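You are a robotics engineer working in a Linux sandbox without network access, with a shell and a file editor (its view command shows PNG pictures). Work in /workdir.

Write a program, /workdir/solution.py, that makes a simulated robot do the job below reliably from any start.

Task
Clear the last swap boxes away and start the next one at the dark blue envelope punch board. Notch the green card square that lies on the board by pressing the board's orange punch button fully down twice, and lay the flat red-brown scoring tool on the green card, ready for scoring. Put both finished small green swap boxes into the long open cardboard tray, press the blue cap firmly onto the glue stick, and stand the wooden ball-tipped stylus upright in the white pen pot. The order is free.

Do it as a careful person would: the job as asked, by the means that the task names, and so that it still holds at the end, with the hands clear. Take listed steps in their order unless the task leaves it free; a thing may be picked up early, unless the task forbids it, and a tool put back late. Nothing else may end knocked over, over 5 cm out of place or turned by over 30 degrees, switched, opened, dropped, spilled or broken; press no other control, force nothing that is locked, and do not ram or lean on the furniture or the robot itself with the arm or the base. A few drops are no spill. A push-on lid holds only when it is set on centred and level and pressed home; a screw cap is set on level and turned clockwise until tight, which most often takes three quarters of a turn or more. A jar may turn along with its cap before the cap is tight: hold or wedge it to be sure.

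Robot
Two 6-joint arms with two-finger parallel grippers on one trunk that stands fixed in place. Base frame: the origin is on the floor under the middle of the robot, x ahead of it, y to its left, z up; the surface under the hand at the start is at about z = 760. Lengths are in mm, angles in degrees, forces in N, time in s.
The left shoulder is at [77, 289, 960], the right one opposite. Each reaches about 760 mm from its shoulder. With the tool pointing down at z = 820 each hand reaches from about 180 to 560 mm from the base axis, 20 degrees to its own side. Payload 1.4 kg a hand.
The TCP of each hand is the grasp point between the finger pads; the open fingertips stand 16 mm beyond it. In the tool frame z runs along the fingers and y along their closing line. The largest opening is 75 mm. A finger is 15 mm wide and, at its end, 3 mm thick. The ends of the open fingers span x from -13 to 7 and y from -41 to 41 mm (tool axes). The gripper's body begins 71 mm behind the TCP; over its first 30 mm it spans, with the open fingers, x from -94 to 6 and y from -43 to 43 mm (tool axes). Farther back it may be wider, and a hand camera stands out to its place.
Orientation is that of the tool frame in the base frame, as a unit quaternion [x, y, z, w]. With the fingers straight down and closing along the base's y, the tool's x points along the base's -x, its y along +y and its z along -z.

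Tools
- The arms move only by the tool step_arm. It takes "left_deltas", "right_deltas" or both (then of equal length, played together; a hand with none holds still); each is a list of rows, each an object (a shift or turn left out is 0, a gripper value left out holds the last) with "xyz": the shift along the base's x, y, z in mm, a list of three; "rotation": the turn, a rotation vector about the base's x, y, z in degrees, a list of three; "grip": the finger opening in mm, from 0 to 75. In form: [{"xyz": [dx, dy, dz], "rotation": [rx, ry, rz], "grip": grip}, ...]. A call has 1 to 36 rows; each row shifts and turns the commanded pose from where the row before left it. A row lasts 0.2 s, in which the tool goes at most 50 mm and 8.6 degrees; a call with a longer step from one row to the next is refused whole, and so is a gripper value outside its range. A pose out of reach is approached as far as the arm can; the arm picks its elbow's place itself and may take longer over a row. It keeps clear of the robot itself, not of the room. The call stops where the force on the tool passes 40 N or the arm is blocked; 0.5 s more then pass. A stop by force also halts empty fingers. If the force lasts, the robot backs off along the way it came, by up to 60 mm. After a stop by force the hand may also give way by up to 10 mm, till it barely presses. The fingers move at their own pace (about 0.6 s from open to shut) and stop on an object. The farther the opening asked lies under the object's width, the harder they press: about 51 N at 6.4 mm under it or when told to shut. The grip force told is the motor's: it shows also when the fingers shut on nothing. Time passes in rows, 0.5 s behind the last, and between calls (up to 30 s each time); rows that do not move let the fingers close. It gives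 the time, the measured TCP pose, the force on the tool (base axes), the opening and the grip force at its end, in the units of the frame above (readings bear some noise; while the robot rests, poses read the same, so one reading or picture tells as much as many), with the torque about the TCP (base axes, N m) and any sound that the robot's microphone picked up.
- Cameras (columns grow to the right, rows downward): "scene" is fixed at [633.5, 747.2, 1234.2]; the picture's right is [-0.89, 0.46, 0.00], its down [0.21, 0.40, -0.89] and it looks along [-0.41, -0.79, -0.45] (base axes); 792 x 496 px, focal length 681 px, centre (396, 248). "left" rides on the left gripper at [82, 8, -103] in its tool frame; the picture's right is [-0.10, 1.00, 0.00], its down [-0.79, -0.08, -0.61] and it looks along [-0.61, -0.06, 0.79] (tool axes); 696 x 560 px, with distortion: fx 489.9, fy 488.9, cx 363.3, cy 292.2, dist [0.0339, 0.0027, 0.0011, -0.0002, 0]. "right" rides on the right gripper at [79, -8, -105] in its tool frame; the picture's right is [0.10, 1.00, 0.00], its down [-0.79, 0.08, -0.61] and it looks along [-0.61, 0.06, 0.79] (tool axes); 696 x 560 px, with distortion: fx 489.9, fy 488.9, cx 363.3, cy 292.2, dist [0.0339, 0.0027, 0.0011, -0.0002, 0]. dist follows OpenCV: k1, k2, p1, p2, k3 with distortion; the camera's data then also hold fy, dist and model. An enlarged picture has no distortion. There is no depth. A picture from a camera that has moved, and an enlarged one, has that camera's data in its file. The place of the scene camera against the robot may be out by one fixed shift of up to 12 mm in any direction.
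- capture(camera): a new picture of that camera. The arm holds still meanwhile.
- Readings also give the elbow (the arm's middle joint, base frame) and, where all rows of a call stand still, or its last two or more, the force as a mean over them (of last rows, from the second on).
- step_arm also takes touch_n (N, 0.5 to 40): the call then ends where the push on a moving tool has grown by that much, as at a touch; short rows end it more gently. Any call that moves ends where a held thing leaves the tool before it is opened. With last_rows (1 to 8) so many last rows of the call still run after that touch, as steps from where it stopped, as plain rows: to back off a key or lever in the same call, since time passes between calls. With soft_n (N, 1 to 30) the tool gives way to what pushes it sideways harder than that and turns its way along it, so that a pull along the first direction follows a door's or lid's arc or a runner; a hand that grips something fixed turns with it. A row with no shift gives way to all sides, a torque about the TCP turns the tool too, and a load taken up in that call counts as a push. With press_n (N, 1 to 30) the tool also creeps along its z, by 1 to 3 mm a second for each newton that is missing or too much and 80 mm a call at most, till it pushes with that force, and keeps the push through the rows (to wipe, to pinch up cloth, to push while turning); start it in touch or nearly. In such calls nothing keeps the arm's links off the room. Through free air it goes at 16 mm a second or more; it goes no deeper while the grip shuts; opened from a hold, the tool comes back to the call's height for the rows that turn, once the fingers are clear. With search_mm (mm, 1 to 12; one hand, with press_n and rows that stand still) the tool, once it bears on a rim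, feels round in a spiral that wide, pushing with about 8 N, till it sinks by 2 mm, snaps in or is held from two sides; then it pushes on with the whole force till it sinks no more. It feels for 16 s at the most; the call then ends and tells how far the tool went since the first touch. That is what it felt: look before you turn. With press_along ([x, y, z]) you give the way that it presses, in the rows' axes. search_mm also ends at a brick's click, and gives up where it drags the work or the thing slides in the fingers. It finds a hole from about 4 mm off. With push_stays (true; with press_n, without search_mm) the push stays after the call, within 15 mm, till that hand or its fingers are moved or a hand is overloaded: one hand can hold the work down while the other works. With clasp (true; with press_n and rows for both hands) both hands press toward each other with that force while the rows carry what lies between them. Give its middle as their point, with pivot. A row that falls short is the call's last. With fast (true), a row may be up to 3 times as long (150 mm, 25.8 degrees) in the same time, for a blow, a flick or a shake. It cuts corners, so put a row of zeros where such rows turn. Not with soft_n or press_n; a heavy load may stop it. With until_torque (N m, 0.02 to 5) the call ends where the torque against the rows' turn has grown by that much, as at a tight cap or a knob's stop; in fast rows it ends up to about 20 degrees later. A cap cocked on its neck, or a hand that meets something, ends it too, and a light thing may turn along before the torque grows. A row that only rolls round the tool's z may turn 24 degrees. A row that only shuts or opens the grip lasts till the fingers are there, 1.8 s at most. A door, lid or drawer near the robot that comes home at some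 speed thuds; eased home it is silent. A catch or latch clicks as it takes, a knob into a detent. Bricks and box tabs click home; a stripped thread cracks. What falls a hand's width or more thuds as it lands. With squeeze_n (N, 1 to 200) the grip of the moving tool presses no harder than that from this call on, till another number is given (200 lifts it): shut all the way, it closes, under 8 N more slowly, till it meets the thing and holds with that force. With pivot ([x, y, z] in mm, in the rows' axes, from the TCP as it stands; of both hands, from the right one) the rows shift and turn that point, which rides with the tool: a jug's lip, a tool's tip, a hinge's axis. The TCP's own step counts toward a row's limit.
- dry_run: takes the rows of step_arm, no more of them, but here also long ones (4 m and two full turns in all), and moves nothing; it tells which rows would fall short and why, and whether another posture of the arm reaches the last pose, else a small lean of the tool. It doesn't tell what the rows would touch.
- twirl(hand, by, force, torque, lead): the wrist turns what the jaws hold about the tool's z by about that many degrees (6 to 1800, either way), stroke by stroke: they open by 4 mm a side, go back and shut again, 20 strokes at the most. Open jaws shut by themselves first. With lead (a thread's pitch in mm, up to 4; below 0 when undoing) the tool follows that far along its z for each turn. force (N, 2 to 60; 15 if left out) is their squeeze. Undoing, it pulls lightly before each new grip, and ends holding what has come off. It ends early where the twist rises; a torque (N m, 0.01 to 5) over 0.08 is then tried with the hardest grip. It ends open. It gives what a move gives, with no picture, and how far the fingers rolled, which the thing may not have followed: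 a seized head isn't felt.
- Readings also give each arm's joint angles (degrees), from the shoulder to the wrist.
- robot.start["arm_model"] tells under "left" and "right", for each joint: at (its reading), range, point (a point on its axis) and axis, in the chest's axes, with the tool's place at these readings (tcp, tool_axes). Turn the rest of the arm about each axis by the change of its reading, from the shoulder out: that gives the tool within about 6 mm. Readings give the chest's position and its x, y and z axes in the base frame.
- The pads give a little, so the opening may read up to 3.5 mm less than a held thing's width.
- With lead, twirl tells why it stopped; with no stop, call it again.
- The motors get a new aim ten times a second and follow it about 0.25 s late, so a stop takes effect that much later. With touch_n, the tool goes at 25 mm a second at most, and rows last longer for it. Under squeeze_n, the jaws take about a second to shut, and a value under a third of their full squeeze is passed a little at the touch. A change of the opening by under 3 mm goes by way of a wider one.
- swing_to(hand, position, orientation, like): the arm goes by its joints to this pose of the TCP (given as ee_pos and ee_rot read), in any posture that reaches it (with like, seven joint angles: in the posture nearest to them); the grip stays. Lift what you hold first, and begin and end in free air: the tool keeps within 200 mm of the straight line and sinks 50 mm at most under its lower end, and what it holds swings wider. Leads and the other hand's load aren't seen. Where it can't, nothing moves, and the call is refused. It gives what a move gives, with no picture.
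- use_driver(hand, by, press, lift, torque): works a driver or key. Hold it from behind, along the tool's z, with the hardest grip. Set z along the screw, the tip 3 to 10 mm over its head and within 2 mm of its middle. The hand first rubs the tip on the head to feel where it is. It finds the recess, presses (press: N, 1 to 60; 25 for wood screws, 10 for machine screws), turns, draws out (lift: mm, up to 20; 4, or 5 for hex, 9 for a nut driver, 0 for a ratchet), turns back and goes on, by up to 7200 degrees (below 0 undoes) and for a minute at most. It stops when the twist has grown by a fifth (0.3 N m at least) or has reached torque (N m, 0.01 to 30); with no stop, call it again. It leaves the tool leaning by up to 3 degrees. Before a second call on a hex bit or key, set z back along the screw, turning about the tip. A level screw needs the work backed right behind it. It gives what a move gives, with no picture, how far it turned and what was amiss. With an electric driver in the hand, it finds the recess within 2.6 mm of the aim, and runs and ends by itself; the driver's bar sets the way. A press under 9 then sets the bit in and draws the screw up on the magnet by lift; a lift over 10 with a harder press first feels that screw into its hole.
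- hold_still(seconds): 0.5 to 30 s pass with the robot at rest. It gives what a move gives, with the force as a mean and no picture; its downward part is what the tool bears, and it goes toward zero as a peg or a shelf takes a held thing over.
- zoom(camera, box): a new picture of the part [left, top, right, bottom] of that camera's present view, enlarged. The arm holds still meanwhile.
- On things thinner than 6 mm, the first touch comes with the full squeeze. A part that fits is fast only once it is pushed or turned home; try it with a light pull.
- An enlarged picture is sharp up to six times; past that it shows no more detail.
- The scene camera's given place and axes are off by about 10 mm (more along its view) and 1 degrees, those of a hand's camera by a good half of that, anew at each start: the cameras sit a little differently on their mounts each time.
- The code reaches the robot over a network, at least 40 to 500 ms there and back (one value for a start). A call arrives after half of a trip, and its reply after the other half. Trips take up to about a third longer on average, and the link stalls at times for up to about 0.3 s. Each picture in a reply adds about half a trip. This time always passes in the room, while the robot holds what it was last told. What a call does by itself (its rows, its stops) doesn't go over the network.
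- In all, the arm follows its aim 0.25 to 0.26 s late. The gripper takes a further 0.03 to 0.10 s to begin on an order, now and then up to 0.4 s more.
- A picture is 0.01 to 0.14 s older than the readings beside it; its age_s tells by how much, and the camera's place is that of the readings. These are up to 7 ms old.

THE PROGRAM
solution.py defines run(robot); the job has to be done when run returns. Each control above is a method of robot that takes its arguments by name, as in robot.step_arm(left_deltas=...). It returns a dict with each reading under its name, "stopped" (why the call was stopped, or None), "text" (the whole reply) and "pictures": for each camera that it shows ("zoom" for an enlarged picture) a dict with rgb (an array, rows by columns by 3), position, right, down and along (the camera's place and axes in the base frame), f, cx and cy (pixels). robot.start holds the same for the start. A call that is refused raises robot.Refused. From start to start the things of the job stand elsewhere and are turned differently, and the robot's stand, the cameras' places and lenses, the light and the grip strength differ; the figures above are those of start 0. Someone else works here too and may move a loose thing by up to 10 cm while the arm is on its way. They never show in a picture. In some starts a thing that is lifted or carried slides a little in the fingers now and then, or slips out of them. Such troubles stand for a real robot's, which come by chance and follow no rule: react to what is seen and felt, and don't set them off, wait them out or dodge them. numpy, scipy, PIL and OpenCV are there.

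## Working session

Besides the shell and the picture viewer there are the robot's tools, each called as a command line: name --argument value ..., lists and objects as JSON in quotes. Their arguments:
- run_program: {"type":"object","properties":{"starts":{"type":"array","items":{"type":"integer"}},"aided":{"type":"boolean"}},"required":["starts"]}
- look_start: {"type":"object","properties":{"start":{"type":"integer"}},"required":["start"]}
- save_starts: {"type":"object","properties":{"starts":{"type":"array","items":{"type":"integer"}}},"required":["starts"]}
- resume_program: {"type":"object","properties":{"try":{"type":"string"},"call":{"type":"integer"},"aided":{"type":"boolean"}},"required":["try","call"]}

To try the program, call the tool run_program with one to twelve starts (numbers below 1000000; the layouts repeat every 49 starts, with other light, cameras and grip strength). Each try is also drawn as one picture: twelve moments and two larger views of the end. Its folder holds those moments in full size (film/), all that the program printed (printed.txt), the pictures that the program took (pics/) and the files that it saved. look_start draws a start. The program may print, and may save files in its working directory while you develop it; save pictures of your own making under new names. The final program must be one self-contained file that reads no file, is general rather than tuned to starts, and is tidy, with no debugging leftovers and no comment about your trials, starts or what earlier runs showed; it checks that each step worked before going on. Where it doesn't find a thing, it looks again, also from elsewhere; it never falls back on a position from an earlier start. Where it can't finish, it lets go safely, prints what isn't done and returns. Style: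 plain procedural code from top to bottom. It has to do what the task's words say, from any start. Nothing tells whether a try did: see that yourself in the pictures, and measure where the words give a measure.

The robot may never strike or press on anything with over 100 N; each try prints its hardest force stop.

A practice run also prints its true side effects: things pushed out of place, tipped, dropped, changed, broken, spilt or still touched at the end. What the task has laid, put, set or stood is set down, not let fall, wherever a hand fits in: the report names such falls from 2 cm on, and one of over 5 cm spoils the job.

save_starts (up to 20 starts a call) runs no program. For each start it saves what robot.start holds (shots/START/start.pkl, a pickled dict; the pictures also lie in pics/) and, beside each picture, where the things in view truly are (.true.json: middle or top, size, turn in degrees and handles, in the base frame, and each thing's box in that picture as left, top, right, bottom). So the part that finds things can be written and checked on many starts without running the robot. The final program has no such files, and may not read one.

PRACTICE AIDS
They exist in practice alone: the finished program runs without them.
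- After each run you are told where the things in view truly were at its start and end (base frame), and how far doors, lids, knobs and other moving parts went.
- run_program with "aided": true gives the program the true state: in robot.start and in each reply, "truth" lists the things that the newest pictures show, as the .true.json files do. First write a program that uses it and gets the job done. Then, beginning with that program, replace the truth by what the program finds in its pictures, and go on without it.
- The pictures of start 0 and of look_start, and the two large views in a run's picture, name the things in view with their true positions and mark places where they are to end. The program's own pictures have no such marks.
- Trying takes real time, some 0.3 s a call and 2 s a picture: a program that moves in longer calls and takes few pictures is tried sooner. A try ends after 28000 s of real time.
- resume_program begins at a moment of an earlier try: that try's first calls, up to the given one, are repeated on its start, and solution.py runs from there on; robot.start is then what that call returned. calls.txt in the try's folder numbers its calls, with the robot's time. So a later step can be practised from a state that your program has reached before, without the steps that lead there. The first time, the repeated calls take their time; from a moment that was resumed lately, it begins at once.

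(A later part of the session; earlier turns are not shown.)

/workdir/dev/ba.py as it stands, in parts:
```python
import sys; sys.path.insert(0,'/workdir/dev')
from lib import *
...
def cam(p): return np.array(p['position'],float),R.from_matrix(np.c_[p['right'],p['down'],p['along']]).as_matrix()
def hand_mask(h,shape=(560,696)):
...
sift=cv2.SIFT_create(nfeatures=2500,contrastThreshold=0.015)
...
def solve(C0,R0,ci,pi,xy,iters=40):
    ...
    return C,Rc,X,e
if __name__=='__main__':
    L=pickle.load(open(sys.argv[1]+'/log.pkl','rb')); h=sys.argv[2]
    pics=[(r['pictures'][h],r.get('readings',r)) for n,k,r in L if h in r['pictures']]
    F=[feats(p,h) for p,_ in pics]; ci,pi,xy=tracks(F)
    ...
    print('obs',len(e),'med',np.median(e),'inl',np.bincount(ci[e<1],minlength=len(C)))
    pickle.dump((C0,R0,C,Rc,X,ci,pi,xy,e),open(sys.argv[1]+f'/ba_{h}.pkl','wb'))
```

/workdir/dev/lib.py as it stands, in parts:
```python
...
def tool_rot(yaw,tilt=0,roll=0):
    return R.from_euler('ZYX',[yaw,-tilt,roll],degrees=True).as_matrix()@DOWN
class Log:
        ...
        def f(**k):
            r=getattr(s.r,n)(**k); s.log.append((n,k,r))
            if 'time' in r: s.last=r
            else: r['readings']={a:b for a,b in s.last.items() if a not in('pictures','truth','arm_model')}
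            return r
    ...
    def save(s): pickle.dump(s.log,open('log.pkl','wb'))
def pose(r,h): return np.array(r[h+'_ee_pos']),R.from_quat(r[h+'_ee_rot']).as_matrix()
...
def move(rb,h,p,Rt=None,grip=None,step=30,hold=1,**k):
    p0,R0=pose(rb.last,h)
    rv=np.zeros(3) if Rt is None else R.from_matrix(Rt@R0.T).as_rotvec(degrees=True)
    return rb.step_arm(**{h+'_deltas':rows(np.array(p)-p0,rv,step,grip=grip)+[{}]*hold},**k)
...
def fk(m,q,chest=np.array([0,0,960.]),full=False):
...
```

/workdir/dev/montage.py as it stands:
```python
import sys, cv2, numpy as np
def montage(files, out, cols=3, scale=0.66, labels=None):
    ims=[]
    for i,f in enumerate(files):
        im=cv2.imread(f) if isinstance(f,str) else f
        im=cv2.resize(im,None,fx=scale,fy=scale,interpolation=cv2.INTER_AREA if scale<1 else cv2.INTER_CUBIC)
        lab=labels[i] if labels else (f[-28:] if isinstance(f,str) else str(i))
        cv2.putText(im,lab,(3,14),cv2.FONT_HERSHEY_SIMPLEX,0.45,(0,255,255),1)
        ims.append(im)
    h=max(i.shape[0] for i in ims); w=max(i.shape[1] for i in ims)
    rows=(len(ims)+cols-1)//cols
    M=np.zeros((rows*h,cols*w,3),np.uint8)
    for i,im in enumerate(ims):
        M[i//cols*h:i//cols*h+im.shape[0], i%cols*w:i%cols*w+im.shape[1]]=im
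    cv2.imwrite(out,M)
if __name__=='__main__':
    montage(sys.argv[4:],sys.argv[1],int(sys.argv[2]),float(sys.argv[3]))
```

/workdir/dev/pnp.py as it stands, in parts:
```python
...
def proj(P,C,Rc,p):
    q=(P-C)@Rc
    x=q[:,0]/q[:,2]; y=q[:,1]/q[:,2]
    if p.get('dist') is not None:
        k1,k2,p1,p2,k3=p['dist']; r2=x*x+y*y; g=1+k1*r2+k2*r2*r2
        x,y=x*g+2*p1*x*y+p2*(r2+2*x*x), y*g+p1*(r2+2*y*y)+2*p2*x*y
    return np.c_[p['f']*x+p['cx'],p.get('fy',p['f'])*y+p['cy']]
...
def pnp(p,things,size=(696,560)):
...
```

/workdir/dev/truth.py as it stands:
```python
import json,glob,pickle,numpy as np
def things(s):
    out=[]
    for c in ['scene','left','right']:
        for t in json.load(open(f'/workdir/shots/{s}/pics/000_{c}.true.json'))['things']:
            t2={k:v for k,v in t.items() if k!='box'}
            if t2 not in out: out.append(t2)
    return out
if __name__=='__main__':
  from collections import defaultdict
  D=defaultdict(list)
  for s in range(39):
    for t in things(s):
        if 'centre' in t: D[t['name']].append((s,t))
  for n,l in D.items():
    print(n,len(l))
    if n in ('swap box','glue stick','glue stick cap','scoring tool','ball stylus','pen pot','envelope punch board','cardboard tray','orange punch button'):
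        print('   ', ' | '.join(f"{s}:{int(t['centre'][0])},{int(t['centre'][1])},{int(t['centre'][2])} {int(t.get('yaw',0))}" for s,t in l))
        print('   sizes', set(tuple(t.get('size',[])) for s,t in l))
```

```bash
cd /workdir; cat > dev/ba2.py <<'E'
import sys; sys.path.insert(0,'/workdir/dev')
from ba import *
def project(P,C,Rc,p):
    q=(P-C)@Rc; z=np.maximum(q[...,2],1e-3); x=q[...,0]/z; y=q[...,1]/z
    if p.get('dist') is not None:
        k1,k2,p1,p2,k3=p['dist']; r2=np.minimum(x*x+y*y,4); g=1+k1*r2+k2*r2*r2
        x,y=x*g+2*p1*x*y+p2*(r2+2*x*x), y*g+p1*(r2+2*y*y)+2*p2*x*y
    return np.stack([p['f']*x+p['cx'],p.get('fy',p['f'])*y+p['cy']],-1)
S=0.5
def ortho_feats(p,h,C,Rc,z=765):
    half=330; c=C[:2]+Rc[:2,2]*110
    g=np.arange(-half,half,S); X,Y=np.meshgrid(c[0]+g,c[1]+g); P=np.dstack([X,Y,np.full_like(X,z)])
    uv=project(P,C,Rc,p).astype(np.float32)
    im=cv2.remap(cv2.cvtColor(p['rgb'],cv2.COLOR_RGB2GRAY),uv,None,cv2.INTER_CUBIC,borderMode=cv2.BORDER_REPLICATE)
    m=cv2.remap(hand_mask(h),uv,None,cv2.INTER_NEAREST); m[(C[2]-z)/np.linalg.norm(P-C,axis=2)<0.22]=0
    m=cv2.erode(m,np.ones((13,13),np.uint8))
    k=cv2.SIFT_create(nfeatures=3000,contrastThreshold=0.006).detect(im,m)
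    u={}
    for a in k: a.angle=0; u[a.pt]=a
    k,d=sift.compute(im,list(u.values()))
    d=np.sqrt(d/(d.sum(1,keepdims=True)+1e-6)).astype(np.float32)
    W=np.array([a.pt for a in k])*S-half+c
    q=(np.c_[W,np.full(len(W),z)]-C)@Rc
    return q[:,:2]/q[:,2:],d,W
def match(A,B,gate=45):
    D=np.sqrt(np.maximum(2-2*A[1]@B[1].T,0)); G=np.hypot(A[2][:,:1]-B[2][:,0],A[2][:,1:]-B[2][:,1])
    D[G>gate]=2
    j=D.argmin(1); i=np.arange(len(j)); d1=D[i,j]; back=D.argmin(0)[j]==i
    D[i,j]=2; ok=back&(d1<0.8*D.min(1))&(d1<0.5)
    m=np.c_[i[ok],j[ok]]
    if len(m)<12: return m[:0]
    H,inl=cv2.findHomography(A[2][m[:,0]],B[2][m[:,1]],cv2.RANSAC,3.0)
    return m[inl.ravel()>0] if inl is not None and inl.sum()>=12 else m[:0]
def tracks2(F,gate):
    off=np.cumsum([0]+[len(f[0]) for f in F]); E=[]
    for i,j in itertools.combinations(range(len(F)),2):
        m=match(F[i],F[j],gate); E+=list(zip(m[:,0]+off[i],m[:,1]+off[j]))
    E=np.array(E); n=off[-1]
    _,lab=connected_components(sp.coo_matrix((np.ones(len(E)),(E[:,0],E[:,1])),shape=(n,n)),directed=False)
    ci=np.repeat(np.arange(len(F)),np.diff(off)); xy=np.vstack([f[0] for f in F]); ds=np.vstack([f[1] for f in F])
    cnt=np.bincount(lab); uq=np.bincount(np.unique(lab*1000+ci)//1000)
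    keep=(cnt[lab]>=3)&(uq[lab]==cnt[lab])
    return ci[keep],np.unique(lab[keep],return_inverse=True)[1],xy[keep],ds[keep]
if __name__=='__main__':
    L=pickle.load(open(sys.argv[1]+'/log.pkl','rb')); h=sys.argv[2]
    pics=[(r['pictures'][h],r.get('readings',r)) for n,k,r in L if h in r['pictures']]
    C0=np.array([cam(p)[0] for p,_ in pics]); R0=np.array([cam(p)[1] for p,_ in pics])
    F=[ortho_feats(p,h,*cam(p)) for p,_ in pics]; ci,pi,xy,ds=tracks2(F,45)
    C,Rc,X,e=solve(C0,R0,ci,pi,xy)
    print('obs',len(e),'med',np.median(e),'inl',np.bincount(ci[e<1],minlength=len(C)))
    pickle.dump((C0,R0,C,Rc,X,ci,pi,xy,e),open(sys.argv[1]+f'/ba_{h}.pkl','wb'))
E
time python3 dev/ba2.py runs/005_start2 right
cat > dev/fitmodel.py <<'E'
import sys; sys.path.insert(0,'/workdir/dev')
from ba import *
from scipy.optimize import least_squares
run,h=sys.argv[1:3]
C0,R0,C,Rc,X,ci,pi,xy,e=pickle.load(open(run+f'/ba_{h}.pkl','rb'))
L=pickle.load(open(run+'/log.pkl','rb')); m=L[0][2]['arm_model'][h]
rd=[r.get('readings',r) for n,k,r in L if h in r['pictures']]
ok=np.bincount(ci[e<1],minlength=len(C))>40
Q=np.array([r[h+'_joint angles'] for r in rd]); dq=np.r_[np.zeros((1,7)),np.diff(Q,axis=0)][:,J]
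FK=[fk(m,q,full=True) for q in Q]
def grav(f):
    p,Rt,pts,ax=f; ms=[(1,(pts[1]+pts[2])/2,1.3),(2,(pts[2]+pts[3])/2,1.0),(3,pts[3]*.5+pts[4]*.5,.45),(4,pts[5],.4),(5,p+Rt@[-40,0,-95],.7)]
    return np.array([sum(np.cross(c-pts[j],[0,0,-9.81e-3*w])@ax[j] for k,c,w in ms if k>=j) for j in range(6)])
G=np.array([grav(f) for f in FK])
def model(x,i):
    d=x[:6]+x[19:25]*G[i]+x[25:31]*np.sign(dq[i]); q=Q[i].copy(); q[J]+=d
    p1,R1=fk(m,q); p0,Rz=FK[i][:2]; dR=R1@Rz.T
    c=p1+dR@(C0[i]-p0)+R1@x[6:9]; r=R1@R.from_rotvec(x[9:12],degrees=True).as_matrix()@R1.T@dR@R0[i]
    g=R.from_rotvec(x[15:18],degrees=True).as_matrix()
    return g@(c-[330,0,900])*(1+x[18]/100)+[330,0,900]+x[12:15],g@r
def err(x): return np.array([np.r_[c-C[i],R.from_matrix(r@Rc[i].T).as_rotvec(degrees=True)] for i in range(len(C)) for c,r in [model(x,i)]])
for name,sg,sb in (('offsets',1e-4,1e-4),('+sag',.5,1e-4),('+backlash',1e-4,1),('both',.5,1)):
    pr=np.r_[[4]*6,[4]*3,[.6]*3,[50]*3,[20]*3,5,[sg]*6,[sb]*6]
    s=least_squares(lambda x:np.r_[(err(x*pr)[ok]/[.5,.5,.5,.1,.1,.1]).ravel(),x],np.zeros(31),loss='soft_l1'); x=s.x*pr
    E=err(x); print(name,'rms',np.sqrt((E[ok]**2).mean(0)),'\n  off',x[:6],'mount',x[6:12],'gauge',x[12:19],'\n  sag',x[19:25],'bl',x[25:])
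if len(sys.argv)>3:
  for i in range(len(C)): print(i,ok[i],E[i],G[i][1:5])
E
python3 dev/fitmodel.py runs/005_start2 right v
```

```text
obs 11058 med 0.16964403562931873 inl [137 232 651 232 471 195 550 243 548 224 560 171 598 183 557 205 627 172 571 234 557 138 443 188 117 117 100 129  48   7 137 121 126 475]
offsets rms [0.6  0.68 0.35 0.08 0.14 0.12] 
  off [-0.21  0.72  0.41  0.94  0.59 -7.84] mount [ 1.17  0.06  0.16 -0.12 -0.07 -0.11] gauge [13.26 13.15  6.84  1.71 -1.15 -6.93  0.73] 
  sag [0. 0. 0. 0. 0. 0.] bl [-0. -0.  0. -0. -0.  0.]
+sag rms [0.53 0.68 0.28 0.06 0.09 0.12] 
  off [-0.21  0.44  1.25  1.05  0.67 -7.75] mount [ 1.43  0.07  1.4  -0.14 -0.06 -0.11] gauge [13.62 13.46  7.47  1.8  -1.14 -6.85  0.63] 
  sag [ 0.    0.02 -0.17  0.81  0.82  0.02] bl [-0. -0.  0. -0. -0.  0.]
+backlash rms [0.27 0.2  0.29 0.07 0.12 0.04] 
  off [-0.19  0.9   0.06  1.2   0.54 -7.8 ] mount [ 0.81 -0.16 -1.27 -0.12 -0.05 -0.09] gauge [12.85 13.32  4.58  1.73 -1.27 -6.86  1.11] 
  sag [-0.  0.  0.  0.  0.  0.] bl [-0.15 -0.03 -0.   -0.05 -0.04 -0.05]
both rms [0.21 0.21 0.18 0.05 0.07 0.04] 
  off [-0.19  0.51  0.43  1.31  0.6  -7.73] mount [ 0.89 -0.22  0.09 -0.13 -0.04 -0.09] gauge [13.16 13.69  5.46  1.8  -1.28 -6.8   1.06] 
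  sag [ 0.    0.03 -0.08  0.68  0.68  0.01] bl [-0.15 -0.03  0.01 -0.04 -0.04 -0.05]
0 True [ 0.37  0.15  0.36 -0.05  0.09  0.06] [8.08 5.14 0.07 0.01]
1 True [-0.01  0.06 -0.31 -0.12 -0.03 -0.04] [8.94 5.12 0.08 0.02]
2 True [ 0.01 -0.14 -0.17 -0.03  0.03  0.05] [9.03 5.07 0.08 0.02]
3 True [-0.23  0.16  0.    0.03  0.07 -0.01] [9.86 5.06 0.05 0.02]
4 True [-0.29  0.31  0.12 -0.02 -0.02  0.01] [9.19 4.99 0.04 0.02]
5 True [-0.03 -0.09  0.05  0.04 -0.04 -0.02] [8.4  4.99 0.06 0.01]
6 True [ 0.22 -0.04 -0.25  0.02 -0.01  0.  ] [8.9  5.07 0.1  0.02]
7 True [-0.16  0.16  0.02  0.01  0.02  0.02] [9.96 5.1  0.07 0.02]
8 True [ 0.01  0.14  0.01 -0.01  0.02 -0.04] [9.2  4.99 0.02 0.02]
9 True [ 0.2  -0.02  0.17  0.    0.01 -0.04] [8.19 4.97 0.06 0.02]
10 True [-0.03 -0.09 -0.1  -0.02 -0.02 -0.01] [9.03 5.08 0.1  0.02]
11 True [ 0.07 -0.07  0.1   0.01  0.04 -0.  ] [9.16 5.05 0.07 0.01]
12 True [ 0.09  0.09  0.16  0.01 -0.03  0.02] [9.14 5.01 0.04 0.02]
13 True [ 0.08 -0.01 -0.19  0.02 -0.03 -0.01] [8.73 5.   0.06 0.02]
14 True [ 0.18 -0.06  0.05  0.07 -0.1  -0.01] [8.99 5.08 0.1  0.02]
15 True [-0.11 -0.02 -0.14 -0.05 -0.04 -0.04] [ 7.95  5.23  0.35 -0.08]
16 True [ 0.04  0.13 -0.13  0.03 -0.06  0.03] [8.95 5.09 0.1  0.01]
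17 True [ 0.18 -0.09  0.09  0.04  0.18  0.02] [10.23  4.74 -0.28  0.1 ]
18 True [ 0.12 -0.08 -0.07 -0.01  0.03 -0.01] [9.17 5.   0.03 0.03]
19 True [ 0.17 -0.08  0.31  0.03 -0.01 -0.01] [8.25 5.15 0.28 0.14]
20 True [ 0.15 -0.1  -0.18  0.03 -0.04  0.  ] [8.91 5.08 0.1  0.02]
21 True [-0.27 -0.13  0.18 -0.04  0.08  0.04] [10.01  4.82 -0.21 -0.1 ]
22 True [-0.03  0.2  -0.21 -0.04  0.04 -0.05] [9.24 5.   0.04 0.01]
23 True [ 0.05  0.02  0.43  0.1  -0.04 -0.02] [ 9.27  5.01  0.04 -0.01]
24 True [-0.03 -0.07  0.    0.05 -0.01 -0.09] [ 6.41  5.01  0.07 -0.02]
25 True [-0.36 -0.08 -0.13  0.11 -0.03  0.03] [9.41 4.85 0.08 0.02]
26 True [-0.03 -0.16 -0.02 -0.01 -0.01 -0.02] [8.95 4.72 0.08 0.02]
27 True [-0.53  0.07 -0.16 -0.06 -0.07 -0.09] [10.25  5.46  0.47 -0.11]
28 True [ 0.49 -0.9   0.19  0.02  0.22  0.13] [11.63  5.75  0.69 -0.11]
29 False [ 3.99 -5.44  2.27  0.51  1.21  1.01] [11.33  5.99  0.92 -0.04]
30 True [-0.43  0.26  0.14 -0.05 -0.09  0.03] [10.73  5.13  0.11  0.01]
31 True [-0.03 -0.3  -0.15 -0.02  0.    0.  ] [ 5.07  5.02  0.03 -0.01]
32 True [-0.01  0.16  0.01 -0.02  0.02 -0.  ] [ 6.04  4.86  0.34 -0.02]
33 True [-0.    0.23 -0.07 -0.02  0.04  0.02] [9.01 5.02 0.07 0.01]
real	1m38.830s
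user	1m56.143s
sys	0m22.656s
```

```bash
cd /workdir; cat >> dev/lib.py <<'E'
def ik(m,p,Rt,q0):
    q=np.array(q0,float)
    for i in range(30):
        p0,R0,pts,ax=fk(m,q,full=True)
        e=np.r_[p-p0,R.from_matrix(Rt@R0.T).as_rotvec()*200]
        if np.linalg.norm(e)<1e-3: break
        Jm=np.vstack([np.cross(ax,p0-pts).T,ax.T*200])
        q[J]+=np.clip(np.degrees(np.linalg.solve(Jm.T@Jm+np.eye(6),Jm.T@e)),-20,20)
    return q
E
python3 - <<'E'
import sys; sys.path.insert(0,'dev')
from lib import *
L=pickle.load(open('runs/005_start2/log.pkl','rb')); h='right'; m=L[0][2]['arm_model'][h]
p,Rc=pose(L[0][2],h); qp=np.array(L[0][2][h+'_joint angles'])
for n,k,r in L:
    if n=='step_arm' and h+'_deltas' in k:
        for d in k[h+'_deltas']:
            p=p+d.get('xyz',[0,0,0]); Rc=R.from_rotvec(d.get('rotation',[0,0,0]),degrees=True).as_matrix()@Rc
        q=ik(m,*pose(r,h),r[h+'_joint angles']); qc=ik(m,p,Rc,q)
        _,_,pts,ax=fk(m,q,full=True); Jm=np.vstack([np.cross(ax,pose(r,h)[0]-pts).T/1000,ax.T])
        tau=Jm.T@np.r_[r[h+'_wrist_force'],r[h+'_moment']]
        print((pose(r,h)[0]-p).round(1),'dq',(q-qp)[J].round(0),'cmd-q',(qc-q)[J].round(2),'tau',tau.round(2)); qp=q
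E
```

```text
[-0.9 -0.1  1. ] dq [ 16.   7. -15.   8.  -0.  15.] cmd-q [-0.05  0.68 -0.72  0.53  0.06  0.06] tau [ 0.23  0.82  1.74  1.16  0.03 -0.17]
[-0.3  0.7  6.1] dq [ -0.   1.  16. -17.   0.   0.] cmd-q [-0.06  1.14 -0.2   0.02  0.13  0.05] tau [ 0.36 -0.04  0.67  0.69 -0.14 -0.02]
[ 0.3 -0.8  1.4] dq [ 4.  7. -8.  2.  0.  4.] cmd-q [ 0.11  0.61 -0.6   0.48  0.03  0.23] tau [ 0.29  0.72  1.67  1.16 -0.02 -0.19]
[ 1.1 -0.6 -4.9] dq [-4. -5.  8. -3.  0. -4.] cmd-q [ 0.17 -0.77 -0.02  0.31 -0.06 -0.17] tau [ 0.24 -0.22 -1.45 -1.21 -0.21  0.21]
[ 2.2 -1.4 -3.1] dq [-5. -6.  7. -2. -0. -6.] cmd-q [ 0.31 -1.11  0.76 -0.45 -0.18  0.08] tau [-0.26 -0.48 -1.53 -1.06  0.03  0.17]
[ 2.1 -2.2  0.2] dq [ 5.  3. -5.  0. -0.  5.] cmd-q [ 0.46  0.38 -0.47  0.57  0.08  0.57] tau [-0.25  0.52  1.4   0.91  0.22 -0.17]
[-0.7 -0.7  0.5] dq [ -3.   8. -12.   5.   0.  -2.] cmd-q [ 0.1   1.12 -1.6   1.28  0.15 -0.13] tau [ 0.63  0.71  1.7   1.22 -0.18 -0.05]
[-0.1 -2.7 -3.2] dq [ 3. -5. 10. -3. -0.  2.] cmd-q [ 0.38 -0.46 -0.17 -0.06  0.23  0.61] tau [-0.18 -0.43 -1.62 -1.23  0.03  0.09]
[ 0.4 -1.2 -2.3] dq [ 4. -8. 10. -4.  0.  5.] cmd-q [ 0.33 -0.88  0.54 -0.57  0.36  0.45] tau [-0.64 -0.46 -2.3  -1.78  0.19  0.17]
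[1.7 2.3 0.2] dq [-4.  6. -9.  2.  0. -3.] cmd-q [-0.06 -0.37  0.62 -0.02  0.11 -0.17] tau [ 0.39  0.51  1.36  0.94 -0.13 -0.06]
[ 1.4 -1.   1. ] dq [  1.   1.  -1.   1.  -0. -19.] cmd-q [ 0.34  0.5  -0.45  0.49  0.11 -0.19] tau [-0.    0.41  1.42  1.05  0.05 -0.06]
[ 1.2 -0.8 -0.5] dq [-1.  0.  0.  0. -0. 17.] cmd-q [ 0.18 -0.39  0.45 -0.26  0.08  0.79] tau [ 0.03 -0.06 -0.13 -0.12 -0.02 -0.08]
[-0.9  0.1 -3.4] dq [-1. -3.  5. -2.  0. 20.] cmd-q [-0.09 -0.63  0.07 -0.02  0.07  0.38] tau [ 0.05 -0.28 -1.35 -1.06 -0.12  0.14]
[ 2.8 -1.   0.6] dq [  1.   1.  -4.   1.  -0. -19.] cmd-q [ 0.37  0.18 -0.06  0.37 -0.06 -0.07] tau [-0.37 -0.41 -0.84 -0.51  0.12  0.08]
[ 0.  -0.6 -2.3] dq [  5.  -9.  14. -14.  10.   3.] cmd-q [ 0.22 -0.59  0.28 -0.26  0.38  0.3 ] tau [-0.06 -0.39 -1.29 -0.89  0.01  0.03]
[1.3 0.3 1.8] dq [ -4.   9. -13.  13.  -9.  -3.] cmd-q [-0.01  0.48 -0.2   0.39 -0.26 -0.17] tau [ 0.21 -0.06  0.47  0.5  -0.01 -0.01]
[0.2 0.  2.4] dq [ -3.  14. -16.  17.  -9.  -5.] cmd-q [-0.07  0.7  -0.38  0.32 -0.19  0.02] tau [ 0.07  0.22  1.42  1.26  0.15 -0.13]
[ 1.1 -1.5 -1.1] dq [  3. -11.  15. -15.   8.   4.] cmd-q [ 0.47 -0.46  0.34 -0.28  0.5   0.65] tau [-0.4  -0.05 -0.8  -0.71  0.14 -0.03]
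[-0.3 -0.9 -1.7] dq [ -4.  -8.  13. -13. -11.  -3.] cmd-q [-0.01 -0.66  0.56 -0.77 -0.28 -0.21] tau [-0.37 -0.5  -1.61 -1.07 -0.    0.21]
[ 0.1 -1.2  2.6] dq [  5.   6. -11.  11.  11.   3.] cmd-q [ 0.24  0.85 -0.62  0.39  0.23  0.31] tau [-0.17  0.64  1.83  1.28  0.15 -0.21]
[ 0.2 -1.2  2.7] dq [  5.  11. -15.  16.  11.   6.] cmd-q [ 0.23  1.01 -0.85  0.57  0.18  0.21] tau [ 0.03  0.96  1.81  1.18 -0.05 -0.16]
[ 0.8  0.6 -1.1] dq [ -4.  -8.  12. -13. -10.  -6.] cmd-q [-0.13 -0.78  0.89 -0.62 -0.27  0.06] tau [ 0.13 -0.19 -1.04 -0.85 -0.07  0.18]
[ 0.8 -1.5 -3.4] dq [  6.   0.  -1.   0.  -1. -63.] cmd-q [ 0.26 -0.9   0.46 -0.39 -0.08 -0.32] tau [-0.24 -0.24 -1.03 -0.83  0.12 -0.02]
[ 1.   1.5 -1.4] dq [ -5. -21.  23.  -3.   0. -26.] cmd-q [-0.09 -1.02  0.8  -0.44  0.03 -0.03] tau [ 0.36 -0.09 -1.08 -0.86 -0.19 -0.04]
[-0.3 -0.6  2.7] dq [  3.  24. -17.  -6.   1. 138.] cmd-q [ 0.1   0.53 -0.22 -0.05  0.16  0.23] tau [ 0.33  0.34  1.24  0.98 -0.1  -0.19]
[ 2.2 -2.5 -2.6] dq [ 0. -3.  6. -3. -0. 31.] cmd-q [ 0.73 -1.53  1.83 -1.16 -0.11  5.4 ] tau [ 0.04 -0.19 -1.22 -0.96  0.01  0.07]
[-0.2 -3.3  3.7] dq [  0.   4. -18.  -3.  12. -77.] cmd-q [ 0.07  0.01  0.89 -1.05  0.27  4.57] tau [-0.33  0.36  1.04  0.81  0.05 -0.05]
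[ 2.  -2.2  7.4] dq [ -5.  10. -24.   5.  -1. -16.] cmd-q [-0.08  0.18  1.21 -0.7  -0.21  4.59] tau [-0.25  1.71  3.12  2.56  0.08 -0.19]
[ 3.3 -4.1 -4.9] dq [-10.  -5.  10. -15.  -7. -19.] cmd-q [ 0.21 -1.46  1.69 -1.15  0.13  4.67] tau [-0.21 -0.7  -1.82 -1.48  0.1   0.05]
[ 4.5 -2.9  2.3] dq [  5.   2. -12.  41.  -3.  26.] cmd-q [ 0.14 -0.64  1.73 -0.44 -0.24  4.94] tau [-0.33  0.16 -0.06 -0.21  0.18 -0.09]
[1.4 0.9 1.8] dq [ -2. -42.  60. -15.  -0. -46.] cmd-q [-0.71 -0.54  0.88 -0.79  0.12  4.01] tau [ 0.13 -0.03  0.39  0.42 -0.03  0.06]
[1.3 0.6 4.3] dq [ 13.   8.   9. -28.   2.  28.] cmd-q [-0.35  0.04  1.06 -1.03  0.33  4.27] tau [-0.15 -0.58 -0.9  -0.3   0.07 -0.08]
[ 1.2 -1.8  1. ] dq [ -7.  20. -35.  24.  -2.  23.] cmd-q [-0.26 -0.02  0.35  0.14 -0.29  4.93] tau [ 0.76  0.2   1.25  1.03 -0.26 -0.1 ]
```

```bash
cd /workdir
cat > dev/colours.py <<'E'
import sys; sys.path.insert(0,'/workdir/dev')
from pnp import *
from truth import things
import cv2
from collections import defaultdict
D=defaultdict(list)
for s in range(39):
    st=pickle.load(open(f'/workdir/shots/{s}/start.pkl','rb')); T={t['name']:t for t in things(s) if 'centre' in t and (t['name']!='card square' or t['centre'][2]>766)}
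    for h in ['left','right']:
        p=st['pictures'][h]; th=json.load(open(f'/workdir/shots/{s}/pics/000_{h}.true.json'))['things']
        x,sd,f=pnp(p,th)
        if sd[0]>4: continue
        Rc=R.from_rotvec(x[3:],degrees=True).as_matrix()@R.from_matrix(np.c_[p['right'],p['down'],p['along']]).as_matrix(); C=p['position']+x[:3]
        c=np.array(T['card square']['centre'])
        def along(n,d,z):
            t=T[n]; a=np.radians(t['yaw']); return np.array([t['centre'][0]+d*np.cos(a),t['centre'][1]+d*np.sin(a),z])
        pts={'card':c+[10,0,1],'board':c+[0,-85,0],'wood':c+[115,-60,-8],'woodb':c+[30,160,-8],'button':c+[64,0,24],'tool':along('scoring tool',0,766),'grip':along('ball stylus',0,768),'stylus':along('ball stylus',-20,768),'cap':along('glue stick cap',0,792),'glue':along('glue stick',0,845),'pad':c+[250,-70,-4],'tray':along('cardboard tray',0,764)}
        im=cv2.blur(p['rgb'].astype(float),(3,3))
        from ba import hand_mask
        hm=hand_mask(h)
        for n,P in pts.items():
            u,v=proj(P[None],C,Rc,p)[0].round().astype(int)
            if 3<u<692 and 3<v<556 and hm[v,u]: D[n].append(np.r_[s,im[v,u]])
        D['finger'].append(np.r_[s,np.median(im[380:440,500:540].reshape(-1,3) if h=='right' else im[380:440,186:226].reshape(-1,3),0)])
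for n,l in D.items():
    a=np.array(l); r,g,b=a[:,1:].T+3
    q=lambda v:np.percentile(v,[0,10,50,90,100]).round(2)
    print(f'{n:7s}',len(a),'G',q(g).round(),'ln r/g',q(np.log(r/g)),'ln b/g',q(np.log(b/g)))
E
python3 dev/colours.py; python3 - <<'E'
import sys; sys.path.insert(0,'/workdir/dev')
from ba import *
L=pickle.load(open('/workdir/runs/005_start2/log.pkl','rb')); h='right'
A=np.array([pose(r.get('readings',r),h)[1].T@(r['pictures'][h]['position']-pose(r.get('readings',r),h)[0]) for n,k,r in L if h in r['pictures']]); print(A.mean(0),A.std(0),A[:5])
E
```

```text
card    56 G [ 61.  70.  88. 112. 148.] ln r/g [-0.94 -0.84 -0.77 -0.71 -0.65] ln b/g [-0.22 -0.18 -0.13 -0.08 -0.03]
board   57 G [36. 45. 52. 61. 70.] ln r/g [-0.12 -0.06  0.01  0.06  0.1 ] ln b/g [0.09 0.16 0.21 0.27 0.32]
woodb   23 G [ 70.  91. 117. 128. 139.] ln r/g [0.16 0.21 0.25 0.31 0.36] ln b/g [-0.49 -0.46 -0.4  -0.35 -0.32]
finger  65 G [ 39.  43.  52.  63. 227.] ln r/g [-0.03  0.05  0.1   0.16  0.21] ln b/g [-0.2  -0.16 -0.1  -0.03  0.06]
button  28 G [100. 108. 134. 165. 221.] ln r/g [0.15 0.37 0.45 0.5  0.56] ln b/g [-1.39 -1.35 -1.26 -0.95 -0.73]
tool    22 G [ 75.  89. 102. 125. 146.] ln r/g [0.53 0.56 0.61 0.66 0.69] ln b/g [-0.5  -0.47 -0.41 -0.38 -0.36]
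grip    22 G [ 64.  70.  92. 108. 116.] ln r/g [-0.03  0.01  0.06  0.11  0.16] ln b/g [-0.22 -0.13 -0.06 -0.01 -0.  ]
stylus  23 G [112. 118. 158. 207. 214.] ln r/g [0.18 0.22 0.28 0.31 0.36] ln b/g [-0.55 -0.53 -0.47 -0.44 -0.42]
cap     30 G [ 94. 104. 121. 145. 175.] ln r/g [-0.27 -0.21 -0.15 -0.09 -0.08] ln b/g [0.39 0.41 0.46 0.49 0.55]
wood    14 G [ 84.  96. 117. 127. 135.] ln r/g [0.19 0.2  0.24 0.29 0.31] ln b/g [-0.44 -0.43 -0.38 -0.32 -0.3 ]
pad     23 G [239. 244. 257. 258. 258.] ln r/g [-0.04 -0.    0.    0.02  0.04] ln b/g [-0.04 -0.03 -0.    0.    0.  ]
glue    6 G [204. 204. 233. 244. 246.] ln r/g [-0.01  0.02  0.06  0.07  0.07] ln b/g [-0.01 -0.    0.06  0.17  0.19]
tray    8 G [ 81.  95. 121. 143. 157.] ln r/g [0.25 0.25 0.26 0.28 0.29] ln b/g [-0.48 -0.48 -0.45 -0.41 -0.41]
[  79.2    -7.44 -104.61] [0.21 0.21 0.19] [[  78.99   -7.57 -104.31]
 [  79.29   -7.22 -104.42]
 [  79.18   -7.38 -104.32]
 [  79.23   -7.33 -104.68]
 [  79.21   -7.49 -104.98]]
```

```bash
cd /workdir; cat > solution.py <<'E'
import sys; sys.path.insert(0,'/workdir/dev')
from lib import *
def run(robot):
    rb=Log(robot); h='right'; m=rb.start['arm_model'][h]
    move(rb,'left',[280,380,980],tool_rot(0))
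    move(rb,h,[420,-60,920],tool_rot(20,15))
    p0,R0=pose(rb.last,h); cmd=np.zeros(3); out=open('out.txt','w')
    def go(d,n=1,hold=0):
        nonlocal cmd
        r=rb.step_arm(right_deltas=[{'xyz':list(map(float,np.array(d)/n))}]*n+[{}]*hold); cmd=cmd+d
        p,Rr=pose(r,h)
        print('cmd',cmd,'pos',(p-p0).round(1),'rot',R.from_matrix(Rr@R0.T).as_rotvec(degrees=True).round(1),'F',r[h+'_wrist_force'],r['time'],file=out)
    for ax in (2,0,1):
        e=np.eye(3)[ax]
        for k in range(5): go(e*1.5)
        for k in range(7): go(-e*1.5)
        go(e*3)
    go([0,0,0],1,3); go([0,0,0],1,10)
    go([40,0,0],2); go([0,0,0],1,3); go([-40,0,0],2); go([0,0,0],1,3);go([40,0,0],8); go([0,0,0],1,3); go([-40,0,0],8); go([0,0,0],1,3)
    go([0,0,40],2,1); go([0,0,-40],2,1);go([0,0,40],8,1); go([0,0,-40],8,1)
    rb.save()
E
```

```text
(no output)
```

run_program --starts '[2]'

```text
start 2: the program ran to its end; ended at 71 s after 55 calls; force stops 0; side effects: none; picture: runs/006_start2/film.png
truly, at the start (base frame, mm): orange punch button middle [399.0, 0.0, 787.0], slid to -0.0 (shut 0.0, open 8.0); swap box middle [549.0, 165.0, 773.0], turned -90.0 degrees; cardboard tray top [301.0, 285.0, 764.0], turned -101.0 degrees; swap box middle [549.0, 75.0, 773.0], turned -90.0 degrees; glue stick middle [549.0, -35.0, 804.0], turned -90.0 degrees; scoring tool middle [300.0, -249.0, 763.0], turned 136.0 degrees; card square middle [335.0, 0.0, 768.0]; ball stylus middle [395.0, -406.0, 764.0], turned -166.0 degrees; pen pot top [440.0, -195.0, 764.0], turned -90.0 degrees; pen pot middle [440.0, -195.0, 809.0], turned -90.0 degrees; envelope punch board middle [341.0, -1.0, 771.0], turned -90.0 degrees; glue stick cap middle [550.0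, -120.0, 778.0], turned -90.0 degrees; circle punch lever middle [547.0, -326.0, 802.0], turned to -0.0 degrees (shut 0.0, open 7.0); cardboard tray middle [301.0, 285.0, 774.0], turned -101.0 degrees; circle punch middle [553.0, -325.0, 775.0], turned -86.0 degrees; heart punch lever middle [554.0, -435.0, 803.0], turned to -0.0 degrees (shut 0.0, open 7.0)
truly, at the end (base frame, mm): orange punch button middle [399.0, 0.0, 787.0], slid to -0.0 (shut 0.0, open 8.0); swap box middle [549.0, 165.0, 773.0], turned -90.0 degrees; cardboard tray top [301.0, 285.0, 764.0], turned -101.0 degrees; swap box middle [549.0, 75.0, 773.0], turned -90.0 degrees; glue stick middle [549.0, -35.0, 804.0], turned -90.0 degrees; scoring tool middle [300.0, -249.0, 763.0], turned 136.0 degrees; card square middle [335.0, 0.0, 768.0]; ball stylus middle [395.0, -406.0, 764.0], turned -166.0 degrees; pen pot top [440.0, -195.0, 764.0], turned -90.0 degrees; pen pot middle [440.0, -195.0, 809.0], turned -90.0 degrees; envelope punch board middle [341.0, -1.0, 771.0], turned -90.0 degrees; glue stick cap middle [550.0, -120.0, 778.0], turned -90.0 degrees; cardboard tray middle [301.0, 285.0, 774.0], turned -101.0 degrees; grid paper pad middle [649.0, -15.0, 762.0], turned -86.0 degrees; circle punch lever middle [547.0, -326.0, 802.0], turned to -0.0 degrees (shut 0.0, open 7.0); circle punch middle [553.0, -325.0, 775.0], turned -86.0 degrees
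truly, parts that move: orange punch button slides from 0 (shut) to 8 (open) mm: -0 at the start, -0 to -0 on the way, -0 at the end; circle punch lever turns from 0 (shut) to 7 (open) degrees: -0 at the start, -0 to -0 on the way, -0 at the end; heart punch lever turns from 0 (shut) to 7 (open) degrees: -0 at the start, -0 to -0 on the way, -0 at the end
```

```bash
cd /workdir; cat runs/006*/out.txt | tr -s ' '
```

```text
cmd [0. 0. 1.5] pos [1.8 0.6 1.4] rot [ 0.1 -0.2 0.1] F [-4.6, -2.8, 0.5] 6.1
cmd [0. 0. 3.] pos [3.2 1.5 3.1] rot [ 0.2 -0.3 0.1] F [-5.3, -4.2, -3.4] 7.1
cmd [0. 0. 4.5] pos [2.9 1.5 3.3] rot [ 0.3 -0.3 0.3] F [-1.9, -0.7, -0.7] 8.2
cmd [0. 0. 6.] pos [2.7 0.5 4.6] rot [ 0.1 -0.2 0.1] F [-4.8, -2.5, -0.8] 9.2
cmd [0. 0. 7.5] pos [3.1 0.5 6.2] rot [ 0.1 -0.2 0.1] F [-4.7, -2.1, -3.0] 10.2
cmd [0. 0. 6.] pos [2.9 1. 5.8] rot [ 0.1 -0.2 0.2] F [-3.2, -2.6, -0.8] 11.2
cmd [0. 0. 4.5] pos [3.1 0.8 5.9] rot [ 0. -0.2 0.1] F [-0.8, -0.3, 0.4] 12.2
cmd [0. 0. 3.] pos [3.1 1.5 5.5] rot [ 0. -0.2 0.2] F [-0.8, -0.3, 1.5] 13.2
cmd [0. 0. 1.5] pos [4.3 1.4 3.6] rot [ 0.1 -0.3 0.2] F [-1.2, -0.4, 0.9] 14.2
cmd [0. 0. 0.] pos [4.1 2.2 1.7] rot [ 0.1 -0.3 0.2] F [0.8, 0.6, 2.0] 15.2
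cmd [ 0. 0. -1.5] pos [4.6 1.4 1. ] rot [ 0.3 -0.4 0.1] F [3.3, 1.7, 2.0] 16.2
cmd [ 0. 0. -3.] pos [ 4.3 2. -0.3] rot [ 0.3 -0.4 0.3] F [1.3, 1.9, 2.8] 17.2
cmd [0. 0. 0.] pos [ 3.8 1.9 -0.2] rot [ 0.1 -0.3 0.2] F [-3.4, -1.7, -0.7] 18.2
cmd [1.5 0. 0. ] pos [ 4.2 1.5 -1. ] rot [ 0. -0.2 0.2] F [-6.2, -5.3, -1.2] 19.2
cmd [3. 0. 0.] pos [ 6.4 2.8 -0.4] rot [ 0.1 -0.3 0.2] F [-4.9, -4.0, -1.4] 20.2
cmd [4.5 0. 0. ] pos [7.3 2.7 0.2] rot [ 0.1 -0.3 0.2] F [-3.7, -2.3, -1.4] 21.2
cmd [6. 0. 0.] pos [ 8. 2.4 -0.6] rot [ 0.1 -0.3 0.2] F [-5.2, -2.4, -0.4] 22.2
cmd [7.5 0. 0. ] pos [9.5 2.9 0.4] rot [ 0.1 -0.3 0.2] F [-7.5, -4.1, -2.4] 23.2
cmd [6. 0. 0.] pos [9.5 3. 0.6] rot [ 0.2 -0.5 0.2] F [-2.2, 0.0, 0.9] 24.2
cmd [4.5 0. 0. ] pos [ 8.2 2.5 -0.7] rot [-0. -0.1 0.2] F [2.6, 1.7, 1.4] 25.2
cmd [3. 0. 0.] pos [ 6.5 2.7 -2.3] rot [-0.3 0.2 0.3] F [-2.5, -1.3, 0.0] 26.2
cmd [1.5 0. 0. ] pos [ 5.3 1.7 -4. ] rot [-0.5 0.4 0.4] F [3.4, 2.4, 1.6] 27.2
cmd [0. 0. 0.] pos [ 3.4 0.7 -5.9] rot [-0.5 0.7 0.4] F [4.9, 2.9, 0.9] 28.2
cmd [-1.5 0. 0. ] pos [ 1.7 0.1 -6.8] rot [-0.7 0.8 0.5] F [5.7, 3.4, 0.8] 29.2
cmd [-3. 0. 0.] pos [-0.1 -0.3 -6.3] rot [-0.7 0.8 0.5] F [5.5, 3.0, 0.7] 30.2
cmd [0. 0. 0.] pos [ 0.6 -1. -6.5] rot [-0.7 0.8 0.4] F [-0.4, -0.3, -1.7] 31.2
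cmd [0. 1.5 0. ] pos [ 1.3 0.2 -5.3] rot [-0.5 0.6 0.5] F [-2.8, -2.3, -2.0] 32.2
cmd [0. 3. 0.] pos [ 3.3 1.9 -2.5] rot [-0.2 0.1 0.5] F [-2.8, -2.9, -1.3] 33.2
cmd [0. 4.5 0. ] pos [ 3. 3.7 -2.2] rot [-0.1 -0.1 0.6] F [-3.9, -3.5, -1.5] 34.2
cmd [0. 6. 0.] pos [ 2.4 4.5 -2. ] rot [-0.1 -0.1 0.6] F [-3.3, -3.2, -1.1] 35.2
cmd [0. 7.5 0. ] pos [3.1 6.7 0.6] rot [-0. -0.3 0.7] F [-8.5, -6.5, -3.2] 36.3
cmd [0. 6. 0.] pos [3.2 6.9 0.3] rot [-0. -0.3 0.7] F [-4.5, -2.9, -1.8] 37.2
cmd [0. 4.5 0. ] pos [3.4 6.6 0.4] rot [-0. -0.3 0.6] F [-1.7, -2.1, -0.3] 38.2
cmd [0. 3. 0.] pos [4. 5.8 0.7] rot [-0. -0.3 0.5] F [0.4, 0.2, 0.5] 39.2
cmd [0. 1.5 0. ] pos [4.2 5.3 0.7] rot [-0. -0.3 0.5] F [1.7, 1.2, 1.0] 40.3
cmd [0. 0. 0.] pos [ 3.4 3.9 -1. ] rot [-0.2 -0. 0.6] F [3.6, 2.6, 1.6] 41.3
cmd [ 0. -1.5 0. ] pos [ 2.7 1.8 -2.7] rot [-0.4 0.2 0.5] F [3.2, 2.3, 0.9] 42.3
cmd [ 0. -3. 0.] pos [ 1.9 0.5 -5.3] rot [-0.7 0.4 0.5] F [4.3, 3.5, 0.2] 43.3
cmd [0. 0. 0.] pos [ 2.3 0.9 -4.3] rot [-0.6 0.4 0.5] F [-2.4, -2.0, -1.8] 44.3
cmd [0. 0. 0.] pos [ 2.4 1. -4.2] rot [-0.6 0.4 0.5] F [-2.4, -1.5, -1.7] 45.9
cmd [0. 0. 0.] pos [ 2.5 1. -4. ] rot [-0.6 0.4 0.5] F [-2.3, -0.9, -1.1] 48.9
cmd [40. 0. 0.] pos [43.4 1.5 1.4] rot [-0.5 -0.8 0.3] F [-8.9, -4.6, -2.3] 50.0
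cmd [40. 0. 0.] pos [43.6 1.4 1.6] rot [-0.5 -0.8 0.3] F [-6.6, -3.2, -1.3] 51.6
cmd [0. 0. 0.] pos [ 5.6 -1.3 -4.7] rot [-0.8 0.6 0.8] F [8.7, 4.9, 2.3] 52.9
cmd [0. 0. 0.] pos [ 5.6 -1.4 -4.9] rot [-0.8 0.6 0.8] F [5.2, 3.7, 1.3] 54.5
cmd [40. 0. 0.] pos [43.1 1. -0.2] rot [-0.5 -0.9 0.3] F [-5.7, -2.6, -2.0] 56.9
cmd [40. 0. 0.] pos [43.2 1. -0.1] rot [-0.5 -0.9 0.3] F [-5.4, -2.9, -2.0] 58.5
cmd [0. 0. 0.] pos [ 3.1 0.4 -6.7] rot [-0.9 0.8 0.7] F [7.8, 4.8, 2.6] 60.9
cmd [0. 0. 0.] pos [ 3.1 0.4 -7. ] rot [-0.9 0.8 0.7] F [4.9, 1.6, 0.9] 62.5
cmd [ 0. 0. 40.] pos [ 1. 0.1 27.9] rot [-0.8 0.8 0.7] F [-2.6, -3.6, -3.4] 63.9
cmd [0. 0. 0.] pos [ 1.3 0.4 -6.9] rot [-0.5 0.5 0.6] F [4.2, 2.4, 0.8] 65.3
cmd [ 0. 0. 40.] pos [ 2.8 0.8 34.7] rot [-0.4 0.3 0.8] F [-3.6, -2.4, -3.4] 67.9
cmd [0. 0. 0.] pos [ 2.8 1. -3.2] rot [-0.5 0.3 0.6] F [3.4, 1.3, 1.2] 70.5
```

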